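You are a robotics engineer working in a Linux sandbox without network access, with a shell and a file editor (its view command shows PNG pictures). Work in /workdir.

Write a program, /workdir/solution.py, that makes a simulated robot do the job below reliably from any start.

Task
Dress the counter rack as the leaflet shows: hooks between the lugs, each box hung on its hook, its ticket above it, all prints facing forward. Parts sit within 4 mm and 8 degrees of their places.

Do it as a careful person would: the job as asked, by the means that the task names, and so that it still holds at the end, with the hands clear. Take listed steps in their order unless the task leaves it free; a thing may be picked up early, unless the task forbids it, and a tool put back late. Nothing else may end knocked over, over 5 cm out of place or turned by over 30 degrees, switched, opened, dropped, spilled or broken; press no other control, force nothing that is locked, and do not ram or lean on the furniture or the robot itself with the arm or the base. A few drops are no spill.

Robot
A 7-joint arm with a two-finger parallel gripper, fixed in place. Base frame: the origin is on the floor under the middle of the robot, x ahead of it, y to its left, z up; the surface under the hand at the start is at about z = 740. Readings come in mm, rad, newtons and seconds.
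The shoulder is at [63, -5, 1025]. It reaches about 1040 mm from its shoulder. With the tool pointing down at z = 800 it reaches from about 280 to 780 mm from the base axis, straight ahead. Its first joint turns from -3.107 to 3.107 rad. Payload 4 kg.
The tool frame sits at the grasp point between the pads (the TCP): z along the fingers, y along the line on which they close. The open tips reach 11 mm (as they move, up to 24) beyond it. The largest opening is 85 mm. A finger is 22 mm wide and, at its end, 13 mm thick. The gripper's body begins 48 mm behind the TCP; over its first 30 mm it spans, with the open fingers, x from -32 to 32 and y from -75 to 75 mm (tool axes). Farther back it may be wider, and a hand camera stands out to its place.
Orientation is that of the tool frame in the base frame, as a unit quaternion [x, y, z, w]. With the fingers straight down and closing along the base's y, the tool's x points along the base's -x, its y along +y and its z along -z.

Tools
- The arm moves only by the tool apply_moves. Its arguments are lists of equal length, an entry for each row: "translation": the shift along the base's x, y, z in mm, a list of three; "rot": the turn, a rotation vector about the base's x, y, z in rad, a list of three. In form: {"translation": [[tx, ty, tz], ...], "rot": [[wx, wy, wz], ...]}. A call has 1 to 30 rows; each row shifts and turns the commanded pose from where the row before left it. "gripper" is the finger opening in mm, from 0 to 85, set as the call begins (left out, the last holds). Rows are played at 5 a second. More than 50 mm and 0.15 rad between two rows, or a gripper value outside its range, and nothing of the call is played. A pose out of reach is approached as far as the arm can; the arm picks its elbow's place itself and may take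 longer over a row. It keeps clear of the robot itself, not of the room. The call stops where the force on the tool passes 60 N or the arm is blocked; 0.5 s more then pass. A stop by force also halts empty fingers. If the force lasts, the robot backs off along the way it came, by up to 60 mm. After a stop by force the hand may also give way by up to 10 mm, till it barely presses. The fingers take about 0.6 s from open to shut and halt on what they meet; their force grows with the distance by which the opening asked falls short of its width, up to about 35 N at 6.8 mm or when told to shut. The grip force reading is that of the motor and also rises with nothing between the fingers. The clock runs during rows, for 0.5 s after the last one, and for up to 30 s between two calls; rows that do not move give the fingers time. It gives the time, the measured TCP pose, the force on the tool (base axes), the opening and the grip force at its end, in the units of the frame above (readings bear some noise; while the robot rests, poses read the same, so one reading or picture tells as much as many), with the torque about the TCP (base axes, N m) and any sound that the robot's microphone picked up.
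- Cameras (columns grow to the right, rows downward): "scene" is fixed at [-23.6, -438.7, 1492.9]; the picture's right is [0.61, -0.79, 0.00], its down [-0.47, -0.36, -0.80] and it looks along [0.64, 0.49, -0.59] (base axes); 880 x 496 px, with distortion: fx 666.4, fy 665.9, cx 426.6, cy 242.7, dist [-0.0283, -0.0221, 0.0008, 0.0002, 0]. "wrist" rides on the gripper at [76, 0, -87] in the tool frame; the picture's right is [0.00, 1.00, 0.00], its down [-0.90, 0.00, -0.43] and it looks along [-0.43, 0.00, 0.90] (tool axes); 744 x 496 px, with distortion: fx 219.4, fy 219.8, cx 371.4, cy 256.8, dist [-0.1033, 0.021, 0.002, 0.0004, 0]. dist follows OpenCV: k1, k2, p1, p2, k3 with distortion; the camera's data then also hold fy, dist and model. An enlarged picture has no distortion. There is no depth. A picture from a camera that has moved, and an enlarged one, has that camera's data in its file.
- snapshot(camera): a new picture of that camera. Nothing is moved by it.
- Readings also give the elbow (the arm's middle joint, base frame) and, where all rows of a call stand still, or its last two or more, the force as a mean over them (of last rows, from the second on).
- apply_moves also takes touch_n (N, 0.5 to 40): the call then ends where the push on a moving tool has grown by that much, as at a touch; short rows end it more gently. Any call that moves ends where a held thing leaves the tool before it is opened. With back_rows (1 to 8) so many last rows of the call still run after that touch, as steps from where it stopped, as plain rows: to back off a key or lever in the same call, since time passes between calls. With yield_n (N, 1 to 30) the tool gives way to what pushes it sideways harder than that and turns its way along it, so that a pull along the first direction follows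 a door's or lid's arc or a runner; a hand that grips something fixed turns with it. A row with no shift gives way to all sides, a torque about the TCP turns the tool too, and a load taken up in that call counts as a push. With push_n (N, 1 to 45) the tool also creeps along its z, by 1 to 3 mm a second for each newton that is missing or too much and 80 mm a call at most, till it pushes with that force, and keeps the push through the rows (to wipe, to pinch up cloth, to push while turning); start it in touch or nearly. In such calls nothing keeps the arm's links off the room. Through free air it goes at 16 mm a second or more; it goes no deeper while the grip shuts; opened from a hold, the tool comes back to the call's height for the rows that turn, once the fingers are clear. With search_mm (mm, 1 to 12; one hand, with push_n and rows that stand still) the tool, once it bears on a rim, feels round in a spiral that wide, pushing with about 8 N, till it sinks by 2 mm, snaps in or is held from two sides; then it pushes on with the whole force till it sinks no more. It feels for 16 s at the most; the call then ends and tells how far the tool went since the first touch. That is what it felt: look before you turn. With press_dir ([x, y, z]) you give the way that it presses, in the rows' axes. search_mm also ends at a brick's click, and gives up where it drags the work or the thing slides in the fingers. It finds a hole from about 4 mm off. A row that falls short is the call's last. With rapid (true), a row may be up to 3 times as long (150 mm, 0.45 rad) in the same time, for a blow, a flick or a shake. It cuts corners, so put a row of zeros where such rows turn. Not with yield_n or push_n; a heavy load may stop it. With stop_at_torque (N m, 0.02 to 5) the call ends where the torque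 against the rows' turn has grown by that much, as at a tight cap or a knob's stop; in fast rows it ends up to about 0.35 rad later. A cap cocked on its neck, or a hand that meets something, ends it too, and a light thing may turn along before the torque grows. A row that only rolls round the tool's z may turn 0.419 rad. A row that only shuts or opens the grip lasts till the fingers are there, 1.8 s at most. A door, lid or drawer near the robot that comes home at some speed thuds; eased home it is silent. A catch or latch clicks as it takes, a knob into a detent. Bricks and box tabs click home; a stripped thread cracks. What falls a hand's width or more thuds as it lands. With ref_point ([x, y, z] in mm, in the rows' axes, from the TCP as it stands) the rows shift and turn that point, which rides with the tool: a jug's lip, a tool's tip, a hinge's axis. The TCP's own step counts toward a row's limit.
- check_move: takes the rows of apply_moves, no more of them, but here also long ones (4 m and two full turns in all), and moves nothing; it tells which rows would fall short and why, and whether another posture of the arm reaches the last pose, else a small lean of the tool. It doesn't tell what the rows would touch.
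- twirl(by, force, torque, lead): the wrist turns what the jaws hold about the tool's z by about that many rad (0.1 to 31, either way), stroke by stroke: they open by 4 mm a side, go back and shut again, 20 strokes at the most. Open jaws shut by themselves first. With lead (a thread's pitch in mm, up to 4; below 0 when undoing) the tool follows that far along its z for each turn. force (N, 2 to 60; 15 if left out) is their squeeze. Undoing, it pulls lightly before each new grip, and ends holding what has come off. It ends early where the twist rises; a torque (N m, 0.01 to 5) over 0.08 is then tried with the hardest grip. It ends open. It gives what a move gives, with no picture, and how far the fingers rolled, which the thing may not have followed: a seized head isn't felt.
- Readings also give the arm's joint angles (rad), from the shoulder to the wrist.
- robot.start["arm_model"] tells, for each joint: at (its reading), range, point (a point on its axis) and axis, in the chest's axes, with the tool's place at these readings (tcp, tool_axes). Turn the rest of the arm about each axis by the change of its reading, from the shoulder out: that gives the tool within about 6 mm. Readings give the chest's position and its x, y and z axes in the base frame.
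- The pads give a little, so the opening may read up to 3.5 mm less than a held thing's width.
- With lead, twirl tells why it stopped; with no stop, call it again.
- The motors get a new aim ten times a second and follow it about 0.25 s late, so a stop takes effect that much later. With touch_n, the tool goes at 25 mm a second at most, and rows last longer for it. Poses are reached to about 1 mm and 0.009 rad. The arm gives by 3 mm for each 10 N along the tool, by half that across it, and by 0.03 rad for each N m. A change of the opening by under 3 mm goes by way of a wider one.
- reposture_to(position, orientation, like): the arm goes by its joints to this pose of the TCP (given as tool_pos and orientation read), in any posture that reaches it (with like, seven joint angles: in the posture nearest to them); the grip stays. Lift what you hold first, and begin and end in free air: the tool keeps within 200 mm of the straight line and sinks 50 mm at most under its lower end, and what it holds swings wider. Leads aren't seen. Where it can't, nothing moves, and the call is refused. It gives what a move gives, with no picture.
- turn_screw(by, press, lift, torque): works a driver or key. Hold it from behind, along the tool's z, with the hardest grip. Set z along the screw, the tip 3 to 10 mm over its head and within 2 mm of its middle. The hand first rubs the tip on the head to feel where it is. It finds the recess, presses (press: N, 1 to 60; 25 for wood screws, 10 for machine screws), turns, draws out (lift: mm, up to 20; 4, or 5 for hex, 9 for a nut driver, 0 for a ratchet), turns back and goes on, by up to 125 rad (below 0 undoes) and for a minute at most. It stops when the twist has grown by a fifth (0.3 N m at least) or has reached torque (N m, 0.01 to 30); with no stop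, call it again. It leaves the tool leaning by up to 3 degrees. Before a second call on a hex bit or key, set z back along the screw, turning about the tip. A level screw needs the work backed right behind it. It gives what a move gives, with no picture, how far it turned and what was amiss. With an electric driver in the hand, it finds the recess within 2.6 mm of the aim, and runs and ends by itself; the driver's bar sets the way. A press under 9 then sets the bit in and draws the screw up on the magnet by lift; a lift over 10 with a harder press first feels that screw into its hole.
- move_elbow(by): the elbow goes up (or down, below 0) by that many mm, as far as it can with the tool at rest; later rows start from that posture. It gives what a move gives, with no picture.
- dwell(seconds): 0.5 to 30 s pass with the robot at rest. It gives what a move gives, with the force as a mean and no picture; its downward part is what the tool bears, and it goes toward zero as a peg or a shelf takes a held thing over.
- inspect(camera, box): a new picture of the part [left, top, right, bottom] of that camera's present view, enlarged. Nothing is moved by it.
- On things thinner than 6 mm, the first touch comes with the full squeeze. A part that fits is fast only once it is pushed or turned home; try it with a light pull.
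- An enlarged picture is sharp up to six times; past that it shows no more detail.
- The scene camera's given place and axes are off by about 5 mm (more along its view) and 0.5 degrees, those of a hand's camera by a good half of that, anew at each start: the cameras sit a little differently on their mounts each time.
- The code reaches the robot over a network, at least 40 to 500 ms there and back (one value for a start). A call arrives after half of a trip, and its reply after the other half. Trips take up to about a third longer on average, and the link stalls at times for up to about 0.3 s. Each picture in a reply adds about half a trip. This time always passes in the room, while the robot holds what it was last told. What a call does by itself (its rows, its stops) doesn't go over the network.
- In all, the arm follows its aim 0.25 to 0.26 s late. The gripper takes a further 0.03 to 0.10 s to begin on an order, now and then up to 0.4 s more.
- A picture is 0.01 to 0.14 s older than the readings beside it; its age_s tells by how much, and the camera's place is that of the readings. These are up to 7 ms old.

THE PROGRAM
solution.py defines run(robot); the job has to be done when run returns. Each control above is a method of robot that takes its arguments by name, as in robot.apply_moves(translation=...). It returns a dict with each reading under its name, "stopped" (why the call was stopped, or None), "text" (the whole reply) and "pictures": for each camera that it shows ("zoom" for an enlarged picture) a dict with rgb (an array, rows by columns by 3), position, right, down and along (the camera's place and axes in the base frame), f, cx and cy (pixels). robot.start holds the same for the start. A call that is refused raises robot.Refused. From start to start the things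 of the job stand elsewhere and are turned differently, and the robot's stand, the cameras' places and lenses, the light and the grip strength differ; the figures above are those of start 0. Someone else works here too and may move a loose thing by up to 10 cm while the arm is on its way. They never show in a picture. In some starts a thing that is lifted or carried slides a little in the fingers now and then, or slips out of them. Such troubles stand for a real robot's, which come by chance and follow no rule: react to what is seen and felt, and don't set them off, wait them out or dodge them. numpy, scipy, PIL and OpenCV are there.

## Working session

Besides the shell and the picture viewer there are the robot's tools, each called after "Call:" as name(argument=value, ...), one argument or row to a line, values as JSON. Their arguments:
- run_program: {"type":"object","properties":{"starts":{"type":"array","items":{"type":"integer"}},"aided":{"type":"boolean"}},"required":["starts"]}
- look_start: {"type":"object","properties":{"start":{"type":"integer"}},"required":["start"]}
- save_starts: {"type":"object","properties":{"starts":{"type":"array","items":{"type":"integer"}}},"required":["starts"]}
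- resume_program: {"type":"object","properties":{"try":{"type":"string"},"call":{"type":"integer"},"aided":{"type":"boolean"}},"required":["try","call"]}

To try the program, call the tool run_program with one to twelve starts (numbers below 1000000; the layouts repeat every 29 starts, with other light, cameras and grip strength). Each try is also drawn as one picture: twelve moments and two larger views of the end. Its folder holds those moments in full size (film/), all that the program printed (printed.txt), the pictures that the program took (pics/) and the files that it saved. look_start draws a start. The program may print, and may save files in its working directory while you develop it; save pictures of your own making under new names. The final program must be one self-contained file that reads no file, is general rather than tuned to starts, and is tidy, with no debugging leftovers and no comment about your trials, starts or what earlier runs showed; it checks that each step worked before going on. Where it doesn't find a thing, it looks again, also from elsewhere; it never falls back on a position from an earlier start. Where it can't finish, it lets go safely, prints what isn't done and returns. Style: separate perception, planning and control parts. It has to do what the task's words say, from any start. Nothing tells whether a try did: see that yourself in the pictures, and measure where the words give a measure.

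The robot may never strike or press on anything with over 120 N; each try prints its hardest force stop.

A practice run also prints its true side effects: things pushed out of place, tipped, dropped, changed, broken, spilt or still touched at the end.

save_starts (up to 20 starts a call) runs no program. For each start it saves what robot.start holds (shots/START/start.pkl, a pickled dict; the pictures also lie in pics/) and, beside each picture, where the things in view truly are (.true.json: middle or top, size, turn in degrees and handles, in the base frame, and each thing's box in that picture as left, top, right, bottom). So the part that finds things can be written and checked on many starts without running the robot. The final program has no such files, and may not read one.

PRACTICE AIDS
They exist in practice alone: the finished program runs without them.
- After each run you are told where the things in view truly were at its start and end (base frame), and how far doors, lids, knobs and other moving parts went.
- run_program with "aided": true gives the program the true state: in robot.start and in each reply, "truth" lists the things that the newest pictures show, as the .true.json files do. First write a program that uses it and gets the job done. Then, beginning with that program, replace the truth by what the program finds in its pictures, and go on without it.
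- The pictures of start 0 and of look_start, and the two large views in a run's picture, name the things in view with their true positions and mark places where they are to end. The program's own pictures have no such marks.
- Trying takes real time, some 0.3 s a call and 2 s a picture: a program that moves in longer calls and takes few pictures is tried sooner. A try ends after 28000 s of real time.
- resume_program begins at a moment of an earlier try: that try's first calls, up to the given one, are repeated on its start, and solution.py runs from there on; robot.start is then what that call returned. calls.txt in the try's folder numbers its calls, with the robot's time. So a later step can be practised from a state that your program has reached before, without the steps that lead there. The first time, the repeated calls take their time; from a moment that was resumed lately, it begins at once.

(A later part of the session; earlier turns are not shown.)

```bash
cd /workdir && cat src/a_geom.py src/b_shapes.py
```

```text
"""Dress a counter rack: hooks between the lugs, a box on each hook and its ticket above it."""

import contextlib
import copy
import functools
import itertools
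from collections import namedtuple

import cv2
import numpy as np
from scipy.optimize import least_squares
from scipy.spatial.transform import Rotation

# ======================================================================================
# Geometry.  A pose is a 4 x 4 matrix; lengths are in mm, angles in rad.
# ======================================================================================

RIGHT, BACK, UP = np.eye(3)
LEFT, FRONT, DOWN = -np.eye(3)


def pose(position=(0, 0, 0), turn=(0, 0, 0)):
    """The pose with this position and this rotation (a matrix or a rotation vector)."""
    turn = np.asarray(turn, float)
    out = np.eye(4)
    out[:3, :3] = turn if turn.ndim == 2 else cv2.Rodrigues(turn)[0]
    out[:3, 3] = position
    return out


def nudge(six):
    """The pose, or the stack of poses, for rows of a shift and a rotation vector."""
    six = np.array(six, float)
    out = np.tile(np.eye(4), six.shape[:-1] + (1, 1))
    out[..., :3, :3], out[..., :3, 3] = Rotation.from_rotvec(six[..., 3:6]).as_matrix(), six[..., :3]
    return out


def inverse(p):
    return np.linalg.inv(p)


def apply(p, points):
    """Points moved by a pose, or by each of a stack of poses."""
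    points = np.asarray(points, float)
    if p.ndim == 2:
        return points @ p[:3, :3].T + p[:3, 3]
    return points @ np.swapaxes(p[..., :3, :3], -1, -2) + p[..., None, :3, 3]


def shifted(p, by):
    return pose(by) @ p


def turn_between(a, b):
    """The rotation vector, in base axes, that turns pose a into pose b."""
    return Rotation.from_matrix(b[:3, :3] @ a[:3, :3].T).as_rotvec()


def apart(a, b):
    """Distance and angle between two poses."""
    return np.linalg.norm(a[:3, 3] - b[:3, 3]), np.linalg.norm(turn_between(a, b))


def between(poses, step=15.0):
    """Poses along the straight lines through these poses, about one step apart."""
    out = [poses[0]]
    for a, b in zip(poses, poses[1:]):
        shift, turn = b[:3, 3] - a[:3, 3], turn_between(a, b)
        count = 1 + int(max(np.linalg.norm(shift), 200 * np.linalg.norm(turn)) / step)
        out += [pose(a[:3, 3] + s * shift, pose(turn=s * turn)[:3, :3] @ a[:3, :3])
                for s in np.arange(1, count + 1) / count]
    return np.array(out)


def bearing(vector):
    return np.arctan2(vector[1], vector[0])


def wrap(angle):
    return (angle + np.pi) % (2 * np.pi) - np.pi


def unit(v):
    return v / (np.linalg.norm(v, axis=-1, keepdims=True) + 1e-12)


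def ramp(x, zero, one):
    return np.clip((x - zero) / (one - zero), 0, 1)


def grid(*axes):
    return np.array(list(itertools.product(*axes)), float)


class Block:
    """A cuboid, given by two corners in a frame."""

    SIGNS = grid((-1, 1), (-1, 1), (-1, 1))

    def __init__(self, low, high, frame=None):
        low, high = np.minimum(low, high), np.maximum(low, high)
        self.frame = pose((low + high) / 2) if frame is None else frame @ pose((low + high) / 2)
        self.half = (high - low) / 2

    def moved(self, by, grow=0.0):
        return Block(-self.half - grow, self.half + grow, by @ self.frame)

    def corners(self):
        return apply(self.frame, self.SIGNS * self.half)

    def entry(self, eye, ways, grow=0.0):
        """At what multiple of each way, from the eye, the block is entered; infinite where it is missed."""
        eye, ways = (eye - self.frame[:3, 3]) @ self.frame[:3, :3], ways @ self.frame[:3, :3]
        ways = np.where(np.abs(ways) < 1e-9, 1e-9, ways)
        a, b = (-self.half - grow - eye) / ways, (self.half + grow - eye) / ways
        enter, leave = np.minimum(a, b).max(axis=-1), np.maximum(a, b).min(axis=-1)
        return np.where((enter < leave) & (enter > 0), enter, np.inf)

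    def hides(self, eye, points):
        return self.entry(eye, points - eye, grow=-0.15) < 1


def placed(blocks, place, grow=0.0):
    return [block.moved(place, grow) for block in blocks]


def corners_of(blocks):
    return np.vstack([block.corners() for block in blocks])


def clearance(blocks, poses, obstacles, far=60.0):
    """For each of the poses, how far the blocks, moved by it, stay from the obstacles (at most `far`).
    The distance is the widest gap along any separating axis: never too large, below zero in overlap."""
    out = np.full(len(poses), far)
    if not obstacles:
        return out
    frames = poses[:, None] @ np.array([b.frame for b in blocks])
    halves = np.array([b.half for b in blocks])
    backs, reaches = inverse(np.array([o.frame for o in obstacles])), np.array([o.half for o in obstacles])
    middles = apply(backs, frames[..., :3, 3].reshape(-1, 3)).reshape(len(obstacles), *frames.shape[:2], 3)
    rough = (np.abs(middles) - reaches[:, None, None]).max(axis=-1) - np.linalg.norm(halves, axis=1)
    o, p, b = np.nonzero(rough < far)
    turn, middle = backs[o, :3, :3] @ frames[p, b, :3, :3], middles[o, p, b]
    own, fixed = np.swapaxes(turn, 1, 2), np.broadcast_to(np.eye(3), turn.shape)
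    crossed = np.cross(own[:, :, None], fixed[:, None]).reshape(-1, 9, 3)
    axes = np.concatenate([fixed, own, unit(crossed)], axis=1)
    gaps = (np.abs(axes @ middle[..., None]) - np.abs(axes) @ reaches[o, :, None]
            - np.abs(axes @ turn) @ halves[b, :, None])[..., 0]
    np.minimum.at(out, p, np.where(np.abs(axes).sum(axis=2) > 0.5, gaps, -np.inf).max(axis=1, initial=-np.inf))
    return out


# ======================================================================================
# The things.  In each one's frame x points to the right, y to the back and z up.
# ======================================================================================

TABLE_Z = 740.0
ORDER = ("red", "green", "blue")            # the leaflet's order, from left to right
PAD_SINKS = 0.45
PAINTS = ORDER + ("yellow", "wood", "white", "dark", "corner")

# Rack: origin on the table, under the middle of the bar.
BASE_TOP, BAR_TOP, LUG_TOP, PITCH = 8.2, 185.5, 191.0, 90.0
LABEL = (-100.15, 100.15, -83.1, -52.8)
FREE_TABLE = (-440, 365, -290, 270)         # the part of the table around the rack: x from, to, y from, to
# Hook: origin in the middle of the head's underside, where it rests on a bar.
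HEAD_WIDTH, HEAD_DEPTH, HEAD_TOP, PLATE, HOOK_HANGS = 26.0, 14.4, 17.0, 34.0, 56.0
PRONG_Z, PRONG_BEND, PRONG_TIP = -27.0, -59.0, np.array([0.0, -68.0, -22.6])
# Box: origin in the middle of its top face, under the tab.
BOX_SIZES = {"red": (54.0, 18.0, 88.0), "green": (50.0, 22.0, 80.0), "blue": (52.0, 22.0, 62.0)}
TAB_TOP, HOLE_MIDDLE, HANGS_BELOW, HANGS_AHEAD = 26.0, 11.5, 17.0, 36.5
# Ticket: origin in the middle of the card's lower edge, above the tongue.
CARD_WIDTH, CARD_DEPTH, CARD_TOP, TONGUE_WIDTH, TONGUE, TICKET_STANDS = 54.0, 2.6, 36.0, 16.0, 14.0, 19.0

# A flat polygon on a thing.  It may have a paint (rectangles only) and its rim may show as edges.
Face = namedtuple("Face", "normal corners paint rimmed", defaults=(None, True))


def level(x0, x1, y0, y1, z, *look):
    return Face(UP, [(x0, y0, z), (x1, y0, z), (x1, y1, z), (x0, y1, z)], *look)


def upright(normal, x0, x1, y, z0, z1, *look):
    return Face(normal, [(x0, y, z0), (x1, y, z0), (x1, y, z1), (x0, y, z1)], *look)


def faces_of(block, paint=None, **others):
    """A block's six faces, in one paint but for the sides that are named."""
    faces, names = [], ("left", "right", "front", "back", "bottom", "top")
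    for name, (axis, sign) in zip(names, itertools.product(range(3), (-1, 1))):
        corners = block.corners()[Block.SIGNS[:, axis] == sign][[0, 1, 3, 2]]
        faces.append(Face(sign * block.frame[:3, axis], corners, others.get(name, paint)))
    return faces


class Shape:
    """What a thing looks like (points on its edges and on its paint) and what it fills (blocks)."""

    def __init__(self, faces, blocks, rods=(), spacing=1.5):
        self.blocks, self.middle = blocks, blocks[0].frame[:3, 3] if blocks else np.zeros(3)
        lines, dabs = {}, []
        for face in faces:
            corners = np.array(face.corners, float)
            for a, b in zip(corners, np.roll(corners, -1, axis=0)) if face.rimmed else ():
                lines.setdefault((*sorted([tuple(a.round(2)), tuple(b.round(2))]), 0), []).append(face.normal)
            if face.paint:
                sides = corners[[1, 3]] - corners[0]
                lengths = np.linalg.norm(sides, axis=1)
                counts = np.clip(np.rint(lengths / (5 * spacing)), 1, 8).astype(int)
                for point in corners[0] + grid(*[(np.arange(n) + 0.5) / n for n in counts]) @ sides:
                    dabs.append([*point, *face.normal, PAINTS.index(face.paint), lengths.prod() / counts.prod()])
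        lines.update({(tuple(a), tuple(b), side * radius): [np.zeros(3)] for a, b, radius in rods for side in (-1, 1)})
        marks = []
        for (a, b, radius), normals in lines.items():
            way, length = unit(np.subtract(b, a)), np.linalg.norm(np.subtract(b, a))
            margin = min(1.0, length / 4)
            for along in np.linspace(margin, length - margin, int(np.clip(length / spacing, 2, 24))):
                marks.append([*(a + along * way), *way, *normals[0], *normals[-1], radius])
        self.marks, self.dabs = np.array(marks), np.array(dabs).reshape(-1, 8)

    def pinched(self, tool, width):
        """The shape as it shows between the pads of a tool at this pose: they sink in a little."""
        points = apply(inverse(tool), self.marks[:, :3])
        under = (np.abs(points[:, 0]) < 11) & (points[:, 2] < tip_reach(width))
        points[under, 1] = np.clip(points[under, 1], PAD_SINKS - width / 2, width / 2 - PAD_SINKS)
        shape = copy.copy(self)
        shape.marks = np.hstack([apply(tool, points), self.marks[:, 3:]])
        return shape

    def _unhidden(self, eye, points):
        return ~np.any([np.zeros(len(points), bool)] + [block.hides(eye, points) for block in self.blocks], axis=0)

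    def edges_seen(self, eye, stride=1):
        """Points on the edges that show from the eye (in the shape's frame), and the edges' directions."""
        points, ways, first, second, radius = np.split(self.marks[::stride], (3, 6, 9, 12), axis=1)
        toward = unit(eye - points)
        across = np.cross(ways, toward)
        facing = np.maximum((first * toward).sum(axis=1), (second * toward).sum(axis=1))
        seen = ((facing > 0.06) | (radius[:, 0] != 0)) & (np.linalg.norm(across, axis=1) > 0.25)
        points = points + radius * unit(across)
        seen &= self._unhidden(eye, points + np.abs(radius) * toward * 2)
        return points[seen], ways[seen]

    def paint_seen(self, eye):
        """Points on the paint that shows from the eye, their paints and the areas that they show."""
        points, normals, paints, areas = np.split(self.dabs, (3, 6, 7), axis=1)
        facing = (normals * unit(eye - points)).sum(axis=1)
        seen = (facing > 0.15) & self._unhidden(eye, points)
        return points[seen], paints[seen, 0].astype(int), (areas[:, 0] * facing)[seen]


def rack_shapes():
    """The whole rack, and the bar around one hook's place in that hook's frame."""
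    base = Block((-154.5, -89.7, 0), (154.5, 44.7, BASE_TOP))
    bar = Block((-135, -3, BAR_TOP - 20), (135, 3, BAR_TOP))
    posts = [Block((x - 7.7, -7.7, BASE_TOP), (x + 7.7, 7.7, LUG_TOP - 0.3)) for x in (-143, 143)]
    lugs = [Block((x + 15 * s, -3, BAR_TOP), (x + 20 * s, 3, LUG_TOP)) for x in (-PITCH, 0, PITCH) for s in (-1, 1)]
    plate = [level(-154.5, 154.5, -89.7, 44.7, BASE_TOP), level(*LABEL, BASE_TOP, "yellow"),
             level(-100, 100, -48, -18, BASE_TOP, "dark", False)]
    plate += [level(106 * s, 150 * s, -85, -50, BASE_TOP, "dark", False) for s in (-1, 1)]
    frame = faces_of(bar)[2:] + [face for post in posts for face in faces_of(post)]
    frame += [level(x + 16 * s, x + 20 * s, -3, 3, LUG_TOP) for x in (-PITCH, 0, PITCH) for s in (-1, 1)]
    seat = [level(16 * s, 20 * s, -3, 3, LUG_TOP - BAR_TOP) for s in (-1, 1)]
    seat += [Face(UP, [(a, y, 0), (b, y, 0)]) for a, b in ((-45, -22), (-13, 13), (22, 45)) for y in (-3, 3)]
    return Shape(plate + frame, [base, bar] + posts + lugs), Shape(seat, [], spacing=1.0)


def hook_shape():
    w, d = HEAD_WIDTH / 2, HEAD_DEPTH / 2
    head = Block((-w, -d, 0), (w, d, HEAD_TOP))
    plates = [Block((-w, -d, -PLATE), (w, -4, 0)), Block((-w, 4, -18), (w, d, 0))]
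    faces = faces_of(head, "white", top=None, bottom=None) + [level(-9.55, 9.55, -2.2, 2.2, HEAD_TOP)]
    faces += [level(-w, w, 3 * s, d * s, HEAD_TOP, "white", False) for s in (-1, 1)]
    faces += [face for plate in plates for face in faces_of(plate, "white")[:5]]
    bend = (0, PRONG_BEND, PRONG_Z)
    prong = Block((-1.4, PRONG_TIP[1] - 2, PRONG_Z - 1.4), (1.4, -d, PRONG_Z + 1.4))
    rods = [((0, -d - 2, PRONG_Z), bend, 2.0), (bend, PRONG_TIP, 2.0), (PRONG_TIP + LEFT, PRONG_TIP + RIGHT, 2.0)]
    return Shape(faces, [head] + plates + [prong], rods)


def box_shape(colour):
    width, depth, height = BOX_SIZES[colour]
    w, d, t = width / 2, depth / 2, 1.2
    body = Block((-w, -d, -height), (w, d, 0))
    rim = [(-18, 0), (18, 0), (18, 15), (14, TAB_TOP), (-14, TAB_TOP), (-18, 15)]
    hole = [(-7.5, 6), (7.5, 6), (7.5, 15), (0, 19.3), (-7.5, 15)]
    faces = faces_of(body, colour, front=None, back="white") + [level(-14, 14, -t, t, TAB_TOP)]
    faces.append(upright(FRONT, -w, w, -d, -0.4 * height, 0, colour, False))
    for normal in (FRONT, BACK):
        faces += [Face(normal, [(x, t * normal[1], z) for x, z in line]) for line in (rim, hole)]
        faces += [upright(normal, 9 * s, 17 * s, t * normal[1], 0, 20, "white", False) for s in (-1, 1)]
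    tab = [Block((-18, -t, 0), (18, t, 6)), Block((-14, -t, 19.3), (14, t, TAB_TOP))]
    tab += [Block((7.5 * s, -t, 6), (17 * s, t, 19)) for s in (-1, 1)]
    return Shape(faces, [body] + tab, spacing=2.0)


def ticket_shape(colour):
    w, d = CARD_WIDTH / 2, CARD_DEPTH / 2
    card = Block((-w, -d, 0), (w, d, CARD_TOP))
    tongue = Block((-TONGUE_WIDTH / 2, -d, -TONGUE), (TONGUE_WIDTH / 2, d, 0))
    faces = faces_of(card, colour, front=None) + faces_of(tongue, colour)[:5]
    faces += [upright(FRONT, -w, w, -d, 22, CARD_TOP, colour), upright(FRONT, -21, 21, -d, 3, 19, "yellow", False)]
    return Shape(faces, [card, tongue], spacing=1.5)


def holder_shape(*blocks):
    return Shape([face for block in blocks for face in faces_of(block, "wood")], list(blocks), spacing=4.0)


def resting(shape, down=DOWN, lift=0.0):
    """The shape's pose with this direction of it pointing down and its middle over the origin."""
    turn = Rotation.align_vectors([DOWN], [down])[0].as_matrix()
    middle = turn @ shape.middle
    return pose((-middle[0], -middle[1], lift - (corners_of(shape.blocks) @ turn[2]).min()), turn)


class Thing:
    """Something on the table.  Its paint gives it away; `laid_out` is its rest at the start, `fallen` are the
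    rests in which it may lie, and `halfway` those in which it may be set down to be gripped anew."""

    def __init__(self, kind, shape, paint, name=None, lift=0.0, fallen=(), halfway=()):
        self.kind, self.shape, self.paint, self.name = kind, shape, paint, name or kind
        self.laid_out = [resting(shape, lift=lift)]
        self.fallen, self.halfway = ([resting(shape, down) for down in downs] for downs in (fallen, halfway))
        self.place = self.last_seen = self.seat = None
        self.done, self.tries = False, 0

    def blocks(self):
        return [] if self.place is None else placed(self.shape.blocks, self.place)

    def middle(self):
        return apply(self.place, self.shape.middle)

    def lose(self):
        self.place, self.last_seen, self.done = None, self.last_seen if self.place is None else self.place, False


def a_hook(name):
    standing = (0, -0.1, -1)
    fallen = (BACK, (1, -0.1, 0), (-1, -0.1, 0), UP, (0, 0.82, -0.57), (0, -0.52, 0.85), standing)
    return Thing("hook", HOOK, "corner", name, HOOK_HANGS - PLATE, fallen, (standing, BACK))


def a_box(colour):
    return Thing("box", box_shape(colour), colour, f"{colour} box", 0.0, (BACK, FRONT, LEFT, RIGHT, DOWN), (DOWN, BACK))


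def a_ticket(colour):
    leaning_back = ((0, 0.4, -1), (0, 0.4, 1))
    return Thing("ticket", ticket_shape(colour), colour, f"{colour} ticket", TICKET_STANDS - TONGUE,
                 (BACK, FRONT), leaning_back)


def holders():
    rail = holder_shape(Block((-80, -50.3, 0), (80, 24.7, 10)), Block((-80, -3, 10), (80, 3, HOOK_HANGS)))
    slab = holder_shape(Block((-35, -55, 0), (35, 55, 18)))
    return [Thing("holder", rail, "wood", "hook holder"), Thing("holder", slab, "wood", "ticket holder")]


RACK, SEAT = rack_shapes()
HOOK = hook_shape()


def tip_reach(gap):
    """How far the finger tips reach beyond the TCP at this opening."""
    return 24.0 - 13.0 * (max(gap - 7, 0) / 78.0) ** 2.2


@functools.lru_cache(maxsize=None)
def hand_blocks(gap):
    """The hand, in the tool frame: the fingers (four blocks), their links, the body, and what lies behind."""
    g, tip = gap / 2, tip_reach(gap)
    wide = max(g + 33, 64)
    parts = [(11, 0, 13, tip - 14, tip), (11, 0, 19, tip - 39, tip - 14), (19.5, -3, 33, -48, tip - 39)]
    blocks = [Block((-x, s * max(g + y0, 0), z0), (x, s * (g + y1), z1)) for x, y0, y1, z0, z1 in parts for s in (-1, 1)]
    return blocks + [Block((-32, -wide, -90), (32, wide, -48)), Block((40, -23, -125), (100, 23, -76)),
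                     Block((-46, -46, -360), (46, 46, -90)), Block((40, -48, -185), (85, 48, -125)),
                     Block((-60, -16, -145), (-38, 16, -90))]
```

```bash
cd /workdir && cat src/c_fit.py src/d_find.py
```

```text
# ======================================================================================
# Perception: pictures, and how well a shape at a place agrees with them
# ======================================================================================

DIRECTIONS = 8
HUES = {"red": (2, 9, 0.42), "green": (134, 30, 0.22), "blue": (220, 18, 0.36),     # hue, its leeway,
        "yellow": (50, 9, 0.5), "wood": (27, 9, 0.26)}                              # least saturation


def sample(image, pixels):
    """Bilinear look-up of an image at an array of pixels."""
    flat = pixels.reshape(-1, 2).astype(np.float32)
    rows = np.zeros((-(-len(flat) // 1024) * 1024, 2), np.float32)
    rows[:len(flat)] = flat
    out = cv2.remap(image, rows.reshape(-1, 1024, 2), None, cv2.INTER_LINEAR, borderMode=cv2.BORDER_REPLICATE)
    return out.reshape(len(rows), -1)[:len(flat)].reshape(pixels.shape[:-1] + image.shape[2:])


def blur(image, sigma):
    return cv2.GaussianBlur(image, (0, 0), sigma)


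def plain_grey(rgb):
    """The usual colour of a picture's dull, fairly bright parts: the table's, where that fills the view."""
    pixels = rgb[::4, ::4].reshape(-1, 3).astype(float)
    top = pixels.max(axis=1)
    dull = pixels[(np.ptp(pixels, axis=1) < 0.3 * top) & (top < 215)]
    return np.median(dull[dull.sum(axis=1) >= np.percentile(dull.sum(axis=1), 35)], axis=0)


class View:
    """A picture with its camera.  `given` is the camera's reported pose and `pose` the corrected one;
    `hand` lists the blocks of the robot's hand that stood in the view; `grey` is the table's colour."""

    def __init__(self, picture, correction=np.eye(4), grey=None):
        self.rgb = np.ascontiguousarray(picture["rgb"])
        axes = np.column_stack([picture["right"], picture["down"], picture["along"]])
        self.given = pose(picture["position"], Rotation.from_matrix(axes).as_matrix())
        self.pose = self.given @ correction
        self.focal = np.array([picture["f"], picture.get("fy", picture["f"])], float)
        self.centre = np.array([picture["cx"], picture["cy"]], float)
        self.lens = np.array(picture.get("dist", np.zeros(5)), float)
        self.size = np.array(self.rgb.shape[1::-1])
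        self.grey = plain_grey(self.rgb) if grey is None else grey
        self.tool, self.hand = None, []
        self._kept = {}

    @property
    def eye(self):
        return self.pose[:3, 3]

    def _keep(self, key, make):
        if key not in self._kept:
            self._kept[key] = make()
        return self._kept[key]

    def pixels(self, local):
        """Where points, given in the camera's frame, lie in the picture."""
        x, y = (np.clip(local[..., i] / np.maximum(local[..., 2], 1e-3), -2.6, 2.6) for i in (0, 1))
        if self.lens.any():
            k1, k2, p1, p2, k3 = self.lens
            rr = np.minimum(x * x + y * y, 6.0 if k2 > 0 else 1.5)
            gain = 1 + rr * (k1 + rr * (k2 + rr * k3))
            x, y = (x * gain + 2 * p1 * x * y + p2 * (rr + 2 * x * x),
                    y * gain + p1 * (rr + 2 * y * y) + 2 * p2 * x * y)
        return np.stack([x, y], axis=-1) * self.focal + self.centre

    def project(self, points):
        return self.pixels(apply(inverse(self.pose), points))

    def scale(self, point):
        """Pixels to the mm at this point."""
        return self.focal[0] / max((point - self.eye) @ self.pose[:3, 2], 50.0)

    def sees(self, points, blockers=(), margin=4):
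        pixels = self.project(points)
        seen = np.all((pixels > margin) & (pixels < self.size - 1 - margin), axis=-1)
        seen &= (points - self.eye) @ self.pose[:3, 2] > 20
        for block in [*self.hand, *blockers]:
            seen &= ~block.hides(self.eye, points)
        return seen

    def depths(self, blockers):
        """For every fourth pixel, the depth at which the hand or one of these blocks ends the view."""
        def rays():
            pixels = 4 * grid(range(self.size[1] // 4 + 1), range(self.size[0] // 4 + 1))[:, None, ::-1] + 1.5
            matrix = np.array([[self.focal[0], 0, self.centre[0]], [0, self.focal[1], self.centre[1]], [0, 0, 1]])
            flat = cv2.undistortPoints(np.ascontiguousarray(pixels), matrix, self.lens).reshape(-1, 2)
            return np.column_stack([flat, np.ones(len(flat))]).reshape(-1, self.size[0] // 4 + 1, 3)
        ways = self._keep("rays", rays)
        depths = np.full(ways.shape[:2], np.inf, np.float32)
        for block in placed([*self.hand, *blockers], inverse(self.pose)):
            pixels = np.clip(self.pixels(block.corners()) / 4, -9, 999)
            (x0, y0), (x1, y1) = np.maximum(pixels.min(axis=0) - 3, 0), np.maximum(pixels.max(axis=0) + 4, 0)
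            part = np.s_[int(y0):int(y1), int(x0):int(x1)]
            depths[part] = np.minimum(depths[part], block.entry(np.zeros(3), ways[part]))
        return depths

    def blurred(self, sigma):
        step = round(np.log(max(sigma, 0.7) / 0.7) / np.log(1.5))
        return self._keep(("blurred", step), lambda: blur(self.rgb.astype(np.float32), 0.7 * 1.5 ** step))

    def _paints(self):
        hue, saturation, value = cv2.split(cv2.cvtColor(self.blurred(0.7) / np.float32(self.grey), cv2.COLOR_RGB2HSV))
        maps = {name: ramp(np.abs((hue - middle + 180) % 360 - 180), leeway + 6, leeway)
                * ramp(saturation, least - 0.1, least + 0.1) * ramp(value, 0.15, 0.3)
                for name, (middle, leeway, least) in HUES.items()}
        maps["white"] = ramp(saturation, 0.3, 0.14) * ramp(value, 0.3, 0.7) * (0.6 + 0.4 * ramp(value, 1.05, 1.3))
        maps["dark"] = ramp(value, 0.8, 0.65) * ramp(saturation, 0.5, 0.3)
        return [maps[name] for name in PAINTS[:-1]]

    def _edges(self, sigma):
        image = np.log(self.blurred(sigma) + 15)
        gx, gy = (cv2.Sobel(image, -1, dx, 1 - dx) * np.float32(np.hypot(sigma, 0.8) * 0.31) for dx in (1, 0))
        xx, xy, yy = ((a * b).mean(axis=2) for a, b in ((gx, gx), (gx, gy), (gy, gy)))
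        for angle in (np.arange(DIRECTIONS) * 2 * np.pi / DIRECTIONS).astype(np.float32):
            across = np.sqrt(np.maximum(2 * (np.cos(angle) * (yy - xx) - 2 * np.sin(angle) * xy) - xx - yy, 0))
            yield ramp(across, 0.02, 1.02) / (ramp(across, 0.02, 1.02) + 0.06)

    def layers(self, radius):
        """Maps that are high within about this many pixels of an edge in each direction, and of each paint."""
        step = round(np.log2(max(radius, 1.0)) * 2)
        radius = 2 ** (step / 2)
        shrink = max(1.0, radius / 2)

        def small(image):
            return cv2.resize(image, None, fx=1 / shrink, fy=1 / shrink, interpolation=cv2.INTER_AREA)

        def make():
            disc = cv2.getStructuringElement(cv2.MORPH_ELLIPSE, (2 * int(0.6 * radius) + 1,) * 2)
            edges = np.array([blur(small(cv2.dilate(e, disc)), 0.6 * radius / shrink)
                              for e in self._edges(max(0.7, radius / 6))])
            clutter = blur(edges.mean(axis=0), 2 * radius / shrink)
            paints = [blur(small(p), 0.7 * radius / shrink) for p in self._keep("paints", self._paints)]
            corners = np.minimum(edges, np.roll(edges, DIRECTIONS // 2, axis=0)).max(axis=0)
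            paints.append(2.5 * corners * paints[PAINTS.index("white")])
            return np.concatenate([1.6 * (edges - 0.6 * clutter), 1.5 * np.array(paints) - 0.5]).astype(np.float16)
        return self._keep(("layers", step), make), shrink


class Sight:
    """A view made ready for scoring things near a point, to within a leeway in mm.  Blockers hide what lies
    behind them; the parts of the picture that show `taken` blocks count for nothing else."""

    def __init__(self, view, point, leeway, blockers=(), taken=()):
        self.view, self.back, self.stride = view, inverse(view.pose), int(1 + leeway)
        self.layers, self.shrink = view.layers(leeway * view.scale(point))
        self.depths = view.depths(blockers)
        if taken:
            self.depths[np.isfinite(view.depths(taken))] = 0

    def look_up(self, local, layers):
        """The layers' values at points in the camera's frame; which are in the picture, and which in sight."""
        pixels = self.view.pixels(local) + 0.5
        inside = np.all((pixels > 2) & (pixels < self.view.size - 2 - self.shrink), axis=-1) & (local[..., 2] > 20)
        pixels[~inside] = 0
        (x, y), (column, row) = (np.moveaxis((pixels / k).astype(int), -1, 0) for k in (self.shrink, 4))
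        return self.layers[layers, y, x], inside, inside & (local[..., 2] < self.depths[row, column] + 4)

    def tally(self, shape, places):
        """Sums of agreement, of weight seen and of weight hidden, for places turned much like the first."""
        locally = self.back @ places
        eye = inverse(locally[0])[:3, 3]
        marks, ways = shape.edges_seen(eye, self.stride)
        dabs, paints, areas = shape.paint_seen(eye)
        along = self.view.pixels(apply(locally[0], marks + ways)) - self.view.pixels(apply(locally[0], marks))
        directions = np.rint(bearing(along.T) / np.pi * DIRECTIONS).astype(int) % DIRECTIONS
        weights = np.r_[np.full(len(marks), 0.6 / max(len(marks), 1)), 0.4 * areas / max(areas.sum(), 1)]
        values, inside, seen = self.look_up(apply(locally, np.vstack([marks, dabs])),
                                            np.r_[directions, DIRECTIONS + paints])
        return (values.astype(np.float32) * seen) @ weights, seen @ weights, (inside & ~seen) @ weights


def scores(shape, sights, places, doubt=0.0):
    """How well the shape, at each of these places, agrees with the sights: about 0.2 by chance, 1 at best.
    With doubt, that share of what is hidden counts against the place."""
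    total, seen, hidden = np.sum([sight.tally(shape, places) for sight in sights], axis=0)
    return total / (seen + doubt * hidden + 0.12)


class Guess:
    """A place that is in doubt by sigma, along and about the axes of a frame."""

    def __init__(self, place, frame, sigma):
        self.place, self.frame, self.sigma = place, frame, np.array(sigma, float)
        self._in_frame = inverse(frame) @ place

    def at(self, x):
        return self.frame @ nudge(x) @ self._in_frame


def climb(shape, sights, guess, x=np.zeros(6), spread=1.0, rounds=5, count=250, doubt=0.0):
    """Search near the guess, from its offset x on, for the offset that scores best.  Gives it and its score."""
    dice = np.random.default_rng(0)
    for shrink in spread * 0.6 ** np.arange(rounds):
        trials = x + np.vstack([np.zeros(6), dice.normal(size=(count, 6))]) * guess.sigma * shrink
        score = scores(shape, sights, guess.at(trials), doubt)
        best = np.argmax(score - 0.004 * ((trials / guess.sigma) ** 2).sum(axis=1))
        x = trials[best]
    return x, score[best]


def edge_rows(view, shape, model, x, sigma, reach, blockers):
    """For the shape's visible edge points: the contrast peaks across each (their offsets in steps and
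    their worth), and the steps by which one sigma of each unknown moves the point."""
    locally = model(x, view)
    points, ways = shape.edges_seen(inverse(locally)[:3, 3])
    seen = view.sees(apply(view.pose @ locally, points), blockers)
    if not seen.any():
        return None
    points, ways = points[seen], ways[seen]
    pixels = view.pixels(apply(locally, points))
    along = unit(view.pixels(apply(locally, points + 0.5 * ways)) - pixels)
    normal = along[:, ::-1] * (1, -1)
    step = max(0.5, reach * view.focal[0] / np.median(apply(locally, points)[:, 2]) / 16)
    slope = np.column_stack([((view.pixels(apply(model(x + probe, view), points)) - pixels) * normal).sum(axis=1)
                             for probe in np.diag(sigma * 0.01)]) * 100 / step
    line = pixels[:, None] + np.arange(-18, 19)[None, :, None] * step * normal[:, None]
    side = along[:, None] * max(1.5, step)
    colour = sum(sample(view.blurred(0.8 * step), line + k * side) for k in (-1, 0, 1)) / 3
    contrast = (np.linalg.norm(colour[:, 2:] - colour[:, :-2], axis=2)
                / np.sqrt(colour[:, 1:-1].mean(axis=2) / 100 + 0.25) / min(1.0, step))
    middle, left, right = contrast[:, 1:-1], contrast[:, :-2], contrast[:, 2:]
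    peak = (middle >= left) & (middle > right)
    offsets = np.arange(-16, 17) + peak * 0.5 * (right - left) / np.maximum(2 * middle - left - right, 1e-6)
    return offsets, peak * middle / (middle + 25), slope


def fit_edges(views, shape, model, sigma, x, reaches=(2.0, 1.2), blockers=()):
    """Refine the unknowns x, each expected within its sigma of 0, so that the shape's edges lie on those
    in the views.  model(x, view) gives the shape's pose in the camera's frame; reaches are the half widths,
    in mm, of the strips searched beside the edges.  Gives x and the share of edge points that were found."""
    sigma, support = np.asarray(sigma, float), 0.0
    for reach in reaches:
        rows = [r for r in (edge_rows(v, shape, model, x, sigma, reach, blockers) for v in views) if r]
        if sum(len(r[0]) for r in rows) < 12:
            return x, 0.0
        offsets, worths, slope = map(np.vstack, zip(*rows))
        step, index = np.zeros(len(x)), np.arange(len(slope))
        for width in (5, 4, 3, 2.5, 2, 2, 2):
            near = worths * np.exp(-0.5 * np.minimum(((offsets - (slope @ step)[:, None]) / width) ** 2, 60))
            best = near.argmax(axis=1)
            weight = near[index, best] * min(1.0, 60 / len(slope)) / width
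            step = np.linalg.solve(slope.T @ (slope * weight[:, None]) + np.eye(len(x)),
                                   slope.T @ (weight * offsets[index, best]) - x / sigma)
        x, support = x + step * sigma, np.mean(near[index, best] > 0.15)
    return x, support


Fit = namedtuple("Fit", "place score support")


def refine(shape, views, guess, blockers=(), leeways=(2.5, 1.0)):
    """The shape's place near a guess, to a fraction of a mm."""
    x, score = np.zeros(6), 0.0
    for stage, leeway in enumerate(leeways):
        sights = [Sight(view, guess.frame[:3, 3], leeway, blockers) for view in views]
        x, score = climb(shape, sights, guess, x, spread=0.4 ** stage, count=600)
    x, support = fit_edges(views, shape, lambda x, view: inverse(view.pose) @ guess.at(x), guess.sigma, x,
                           blockers=blockers)
    return Fit(guess.at(x), scores(shape, sights, guess.at(x)[None])[0], support)


# ======================================================================================
# Perception: finding things on the table, and the hand camera's true place
# ======================================================================================

def about(place, shape, slide, sink, lean, turn):
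    """A guess that may be off sideways, in height, in lean and about the vertical."""
    return Guess(place, pose(apply(place, shape.middle)), (slide, slide, sink, lean, lean, turn))


def pad_frame(tool, width):
    """The frame between the pads in which a held thing may slide: x from pad to pad, z as near upright as can be."""
    across = tool[:3, 1]
    back = unit(np.cross(UP, across))
    return pose(apply(tool, (0, 0, tip_reach(width) - 8)), np.column_stack([across, back, np.cross(across, back)]))


def between_pads(hand, shape):
    """A thing's pose in the tool frame once the pads have squared it and brought it to their middle."""
    axis = hand[:3, np.abs(hand[1, :2]).argmax()]
    middle = apply(hand, shape.middle)
    square = pose(middle * (1, 0, 1), np.cross(axis, np.sign(axis[1]) * BACK))
    return square @ pose(-middle) @ hand


def showing(views, point, margin=10):
    return [view for view in views if view.sees(np.array([point]), margin=margin)[0]]


def hinted_patches(sights, paint, points, height, step):
    """Patches of a grid of points near which, at this height above them, some sight shows the paint."""
    hinted = np.zeros(points.shape[:2], np.uint8)
    for sight in sights:
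        values, _, seen = sight.look_up(apply(sight.back, points + height * UP), DIRECTIONS + PAINTS.index(paint))
        hinted |= seen & (values > 0.0)
    disc = cv2.getStructuringElement(cv2.MORPH_ELLIPSE, (3 if paint == "corner" else 11,) * 2)
    points = points[cv2.dilate(hinted, disc) > 0]
    cells = (points[:, :2] // (24 * step)) @ (1000, 1)
    return [points[cells == cell] for cell in np.unique(cells)]


def ground(table, area, step, blocks):
    """A grid of points in an area (x from, to, y from, to) of the table, or on top of the low blocks there."""
    xs, ys = np.arange(area[0], area[1] + 1, step), np.arange(area[2], area[3] + 1, step)
    points = apply(table, grid(xs, ys, [0]))
    for block in blocks:
        top = block.corners()[:, 2].max()
        if top < table[2, 3] + 20:
            over = np.all(np.abs(apply(inverse(block.frame), points)[:, :2]) < block.half[:2], axis=1)
            points[over, 2] = top
    return points.reshape(len(xs), len(ys), 3)


def distinct(fits, shape, count):
    """The best few of these fits, without those that are much like a better one."""
    kept, corners = [], corners_of(shape.blocks)
    for fit in sorted(fits, key=lambda fit: -fit.score):
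        if all(np.abs(apply(fit.place, corners) - apply(other.place, corners)).max() > 12 for other in kept):
            kept.append(fit)
        if len(kept) == count:
            break
    return kept


def search(thing, rests, views, points, others=(), taken=(), step=5.0):
    """The likeliest places, best first, of a thing in one of these rests over a grid of points.
    `others` are the blocks of all known things, and `taken` those of the ones that bear nothing."""
    shape, loose, fits = thing.shape, rests is thing.fallen, []
    floor = points[..., 2].min()
    centres = [view.eye + view.pose[:3, 2] * (view.eye[2] - floor) / max(-view.pose[2, 2], 0.5) for view in views]
    sights = [Sight(view, centre, step, others, taken) for view, centre in zip(views, centres)]
    turns = np.linspace(0, 2 * np.pi, 24 if np.ptp(corners_of(shape.blocks)) < 150 else 48, endpoint=False)
    for rest in rests:
        height = apply(rest, shape.middle)[2]
        for patch in hinted_patches(sights, thing.paint, points, height, step):
            near = [sight for sight in sights if sight.view.sees(patch[::7] + height * UP).any()]
            places = nudge(np.hstack([patch, 0 * patch]))
            for turn in turns if near else ():
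                turned = places @ pose(turn=turn * UP) @ rest
                score = scores(shape, near, turned, doubt=0.3)
                fits += [Fit(turned[i], score[i], 0) for i in np.argsort(-score)[:3]]
    for count, leeway in ((40 if loose else 12, 0.6 * step), (10 if loose else 4, 0.3 * step)):
        sights, rough, fits = [Sight(v, c, leeway, others, taken) for v, c in zip(views, centres)], fits, []
        for fit in distinct(rough, shape, count):
            sink, lean = (2 * leeway, 0.06 * leeway) if loose else (0.3, 0.015)
            guess = about(fit.place, shape, leeway, sink, lean, 0.04 * leeway)
            near = [sight for sight in sights if showing([sight.view], guess.frame[:3, 3], -30)]
            if near:
                x, score = climb(shape, near, guess, count=200, doubt=0.3)
                sunk = floor - apply(guess.at(x), shape.blocks[0].corners())[:, 2].min()
                if sunk < 5 and clearance(shape.blocks[:1], guess.at(x)[None], others)[0] > -4:
                    fits.append(Fit(guess.at(x), score, 0))
    return distinct(fits, shape, 4)


def print_ahead(box, place, views, blockers=()):
    """Above 0 if a box at this place has its print on the right side, below 0 if not; 0 if neither broad side
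    shows.  The printed side has the box's colour near its top, and the other side is white."""
    (w, d, h), votes = box.shape.blocks[0].half, []
    for view, side in itertools.product(views, (-1, 1)):
        points = apply(place, grid(np.linspace(-0.85, 0.85, 12) * w, [side * d], np.linspace(-0.7, -0.1, 12) * h))
        facing = side * place[:3, 1] @ unit(view.eye - points.mean(axis=0))
        points = points[view.sees(points, blockers)]
        if facing > 0.25 and len(points) > 40:
            colours = sample(view.blurred(0.7), view.project(points)) / view.grey
            own = colours[:, ORDER.index(box.paint)]
            tint = np.percentile(1 - colours.min(axis=1) / np.maximum(own, 1e-3), 60)
            votes.append(-side * facing * np.clip((tint - 0.22) / 0.15, -1, 1))
    return sum(votes)


def calibrate(views, rack):
    """The rack's place and the correction to the hand camera's pose that agree with views of the rack
    from several sides, and the share of the rack's edges that is then found."""
    def model(x, view):
        return inverse(view.given @ nudge(x)) @ rack @ nudge([*x[6:9], 0, 0, x[9]])

    sigma = np.array([3, 3, 3, 0.006, 0.006, 0.006, 20, 20, 0.3, 0.06])
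    corners, seen = corners_of(RACK.blocks), []
    for view in views:
        fit = refine(RACK, [view], about(rack, RACK, 12, 3, 0.006, 0.03), leeways=(10, 4, 1.5))
        seen.append(view.project(apply(fit.place, corners)))

    def misses(x):
        pixels = [view.pixels(apply(model(x, view), corners)) for view in views]
        return np.r_[0.3 * np.subtract(pixels, seen).ravel(), x / sigma]

    x = least_squares(misses, np.zeros(10), x_scale=sigma, loss="soft_l1").x
    x, support = fit_edges(views, RACK, model, sigma, x, reaches=(2.0, 1.5, 1.2))
    return rack @ nudge([*x[6:9], 0, 0, x[9]]), nudge(x), support
```

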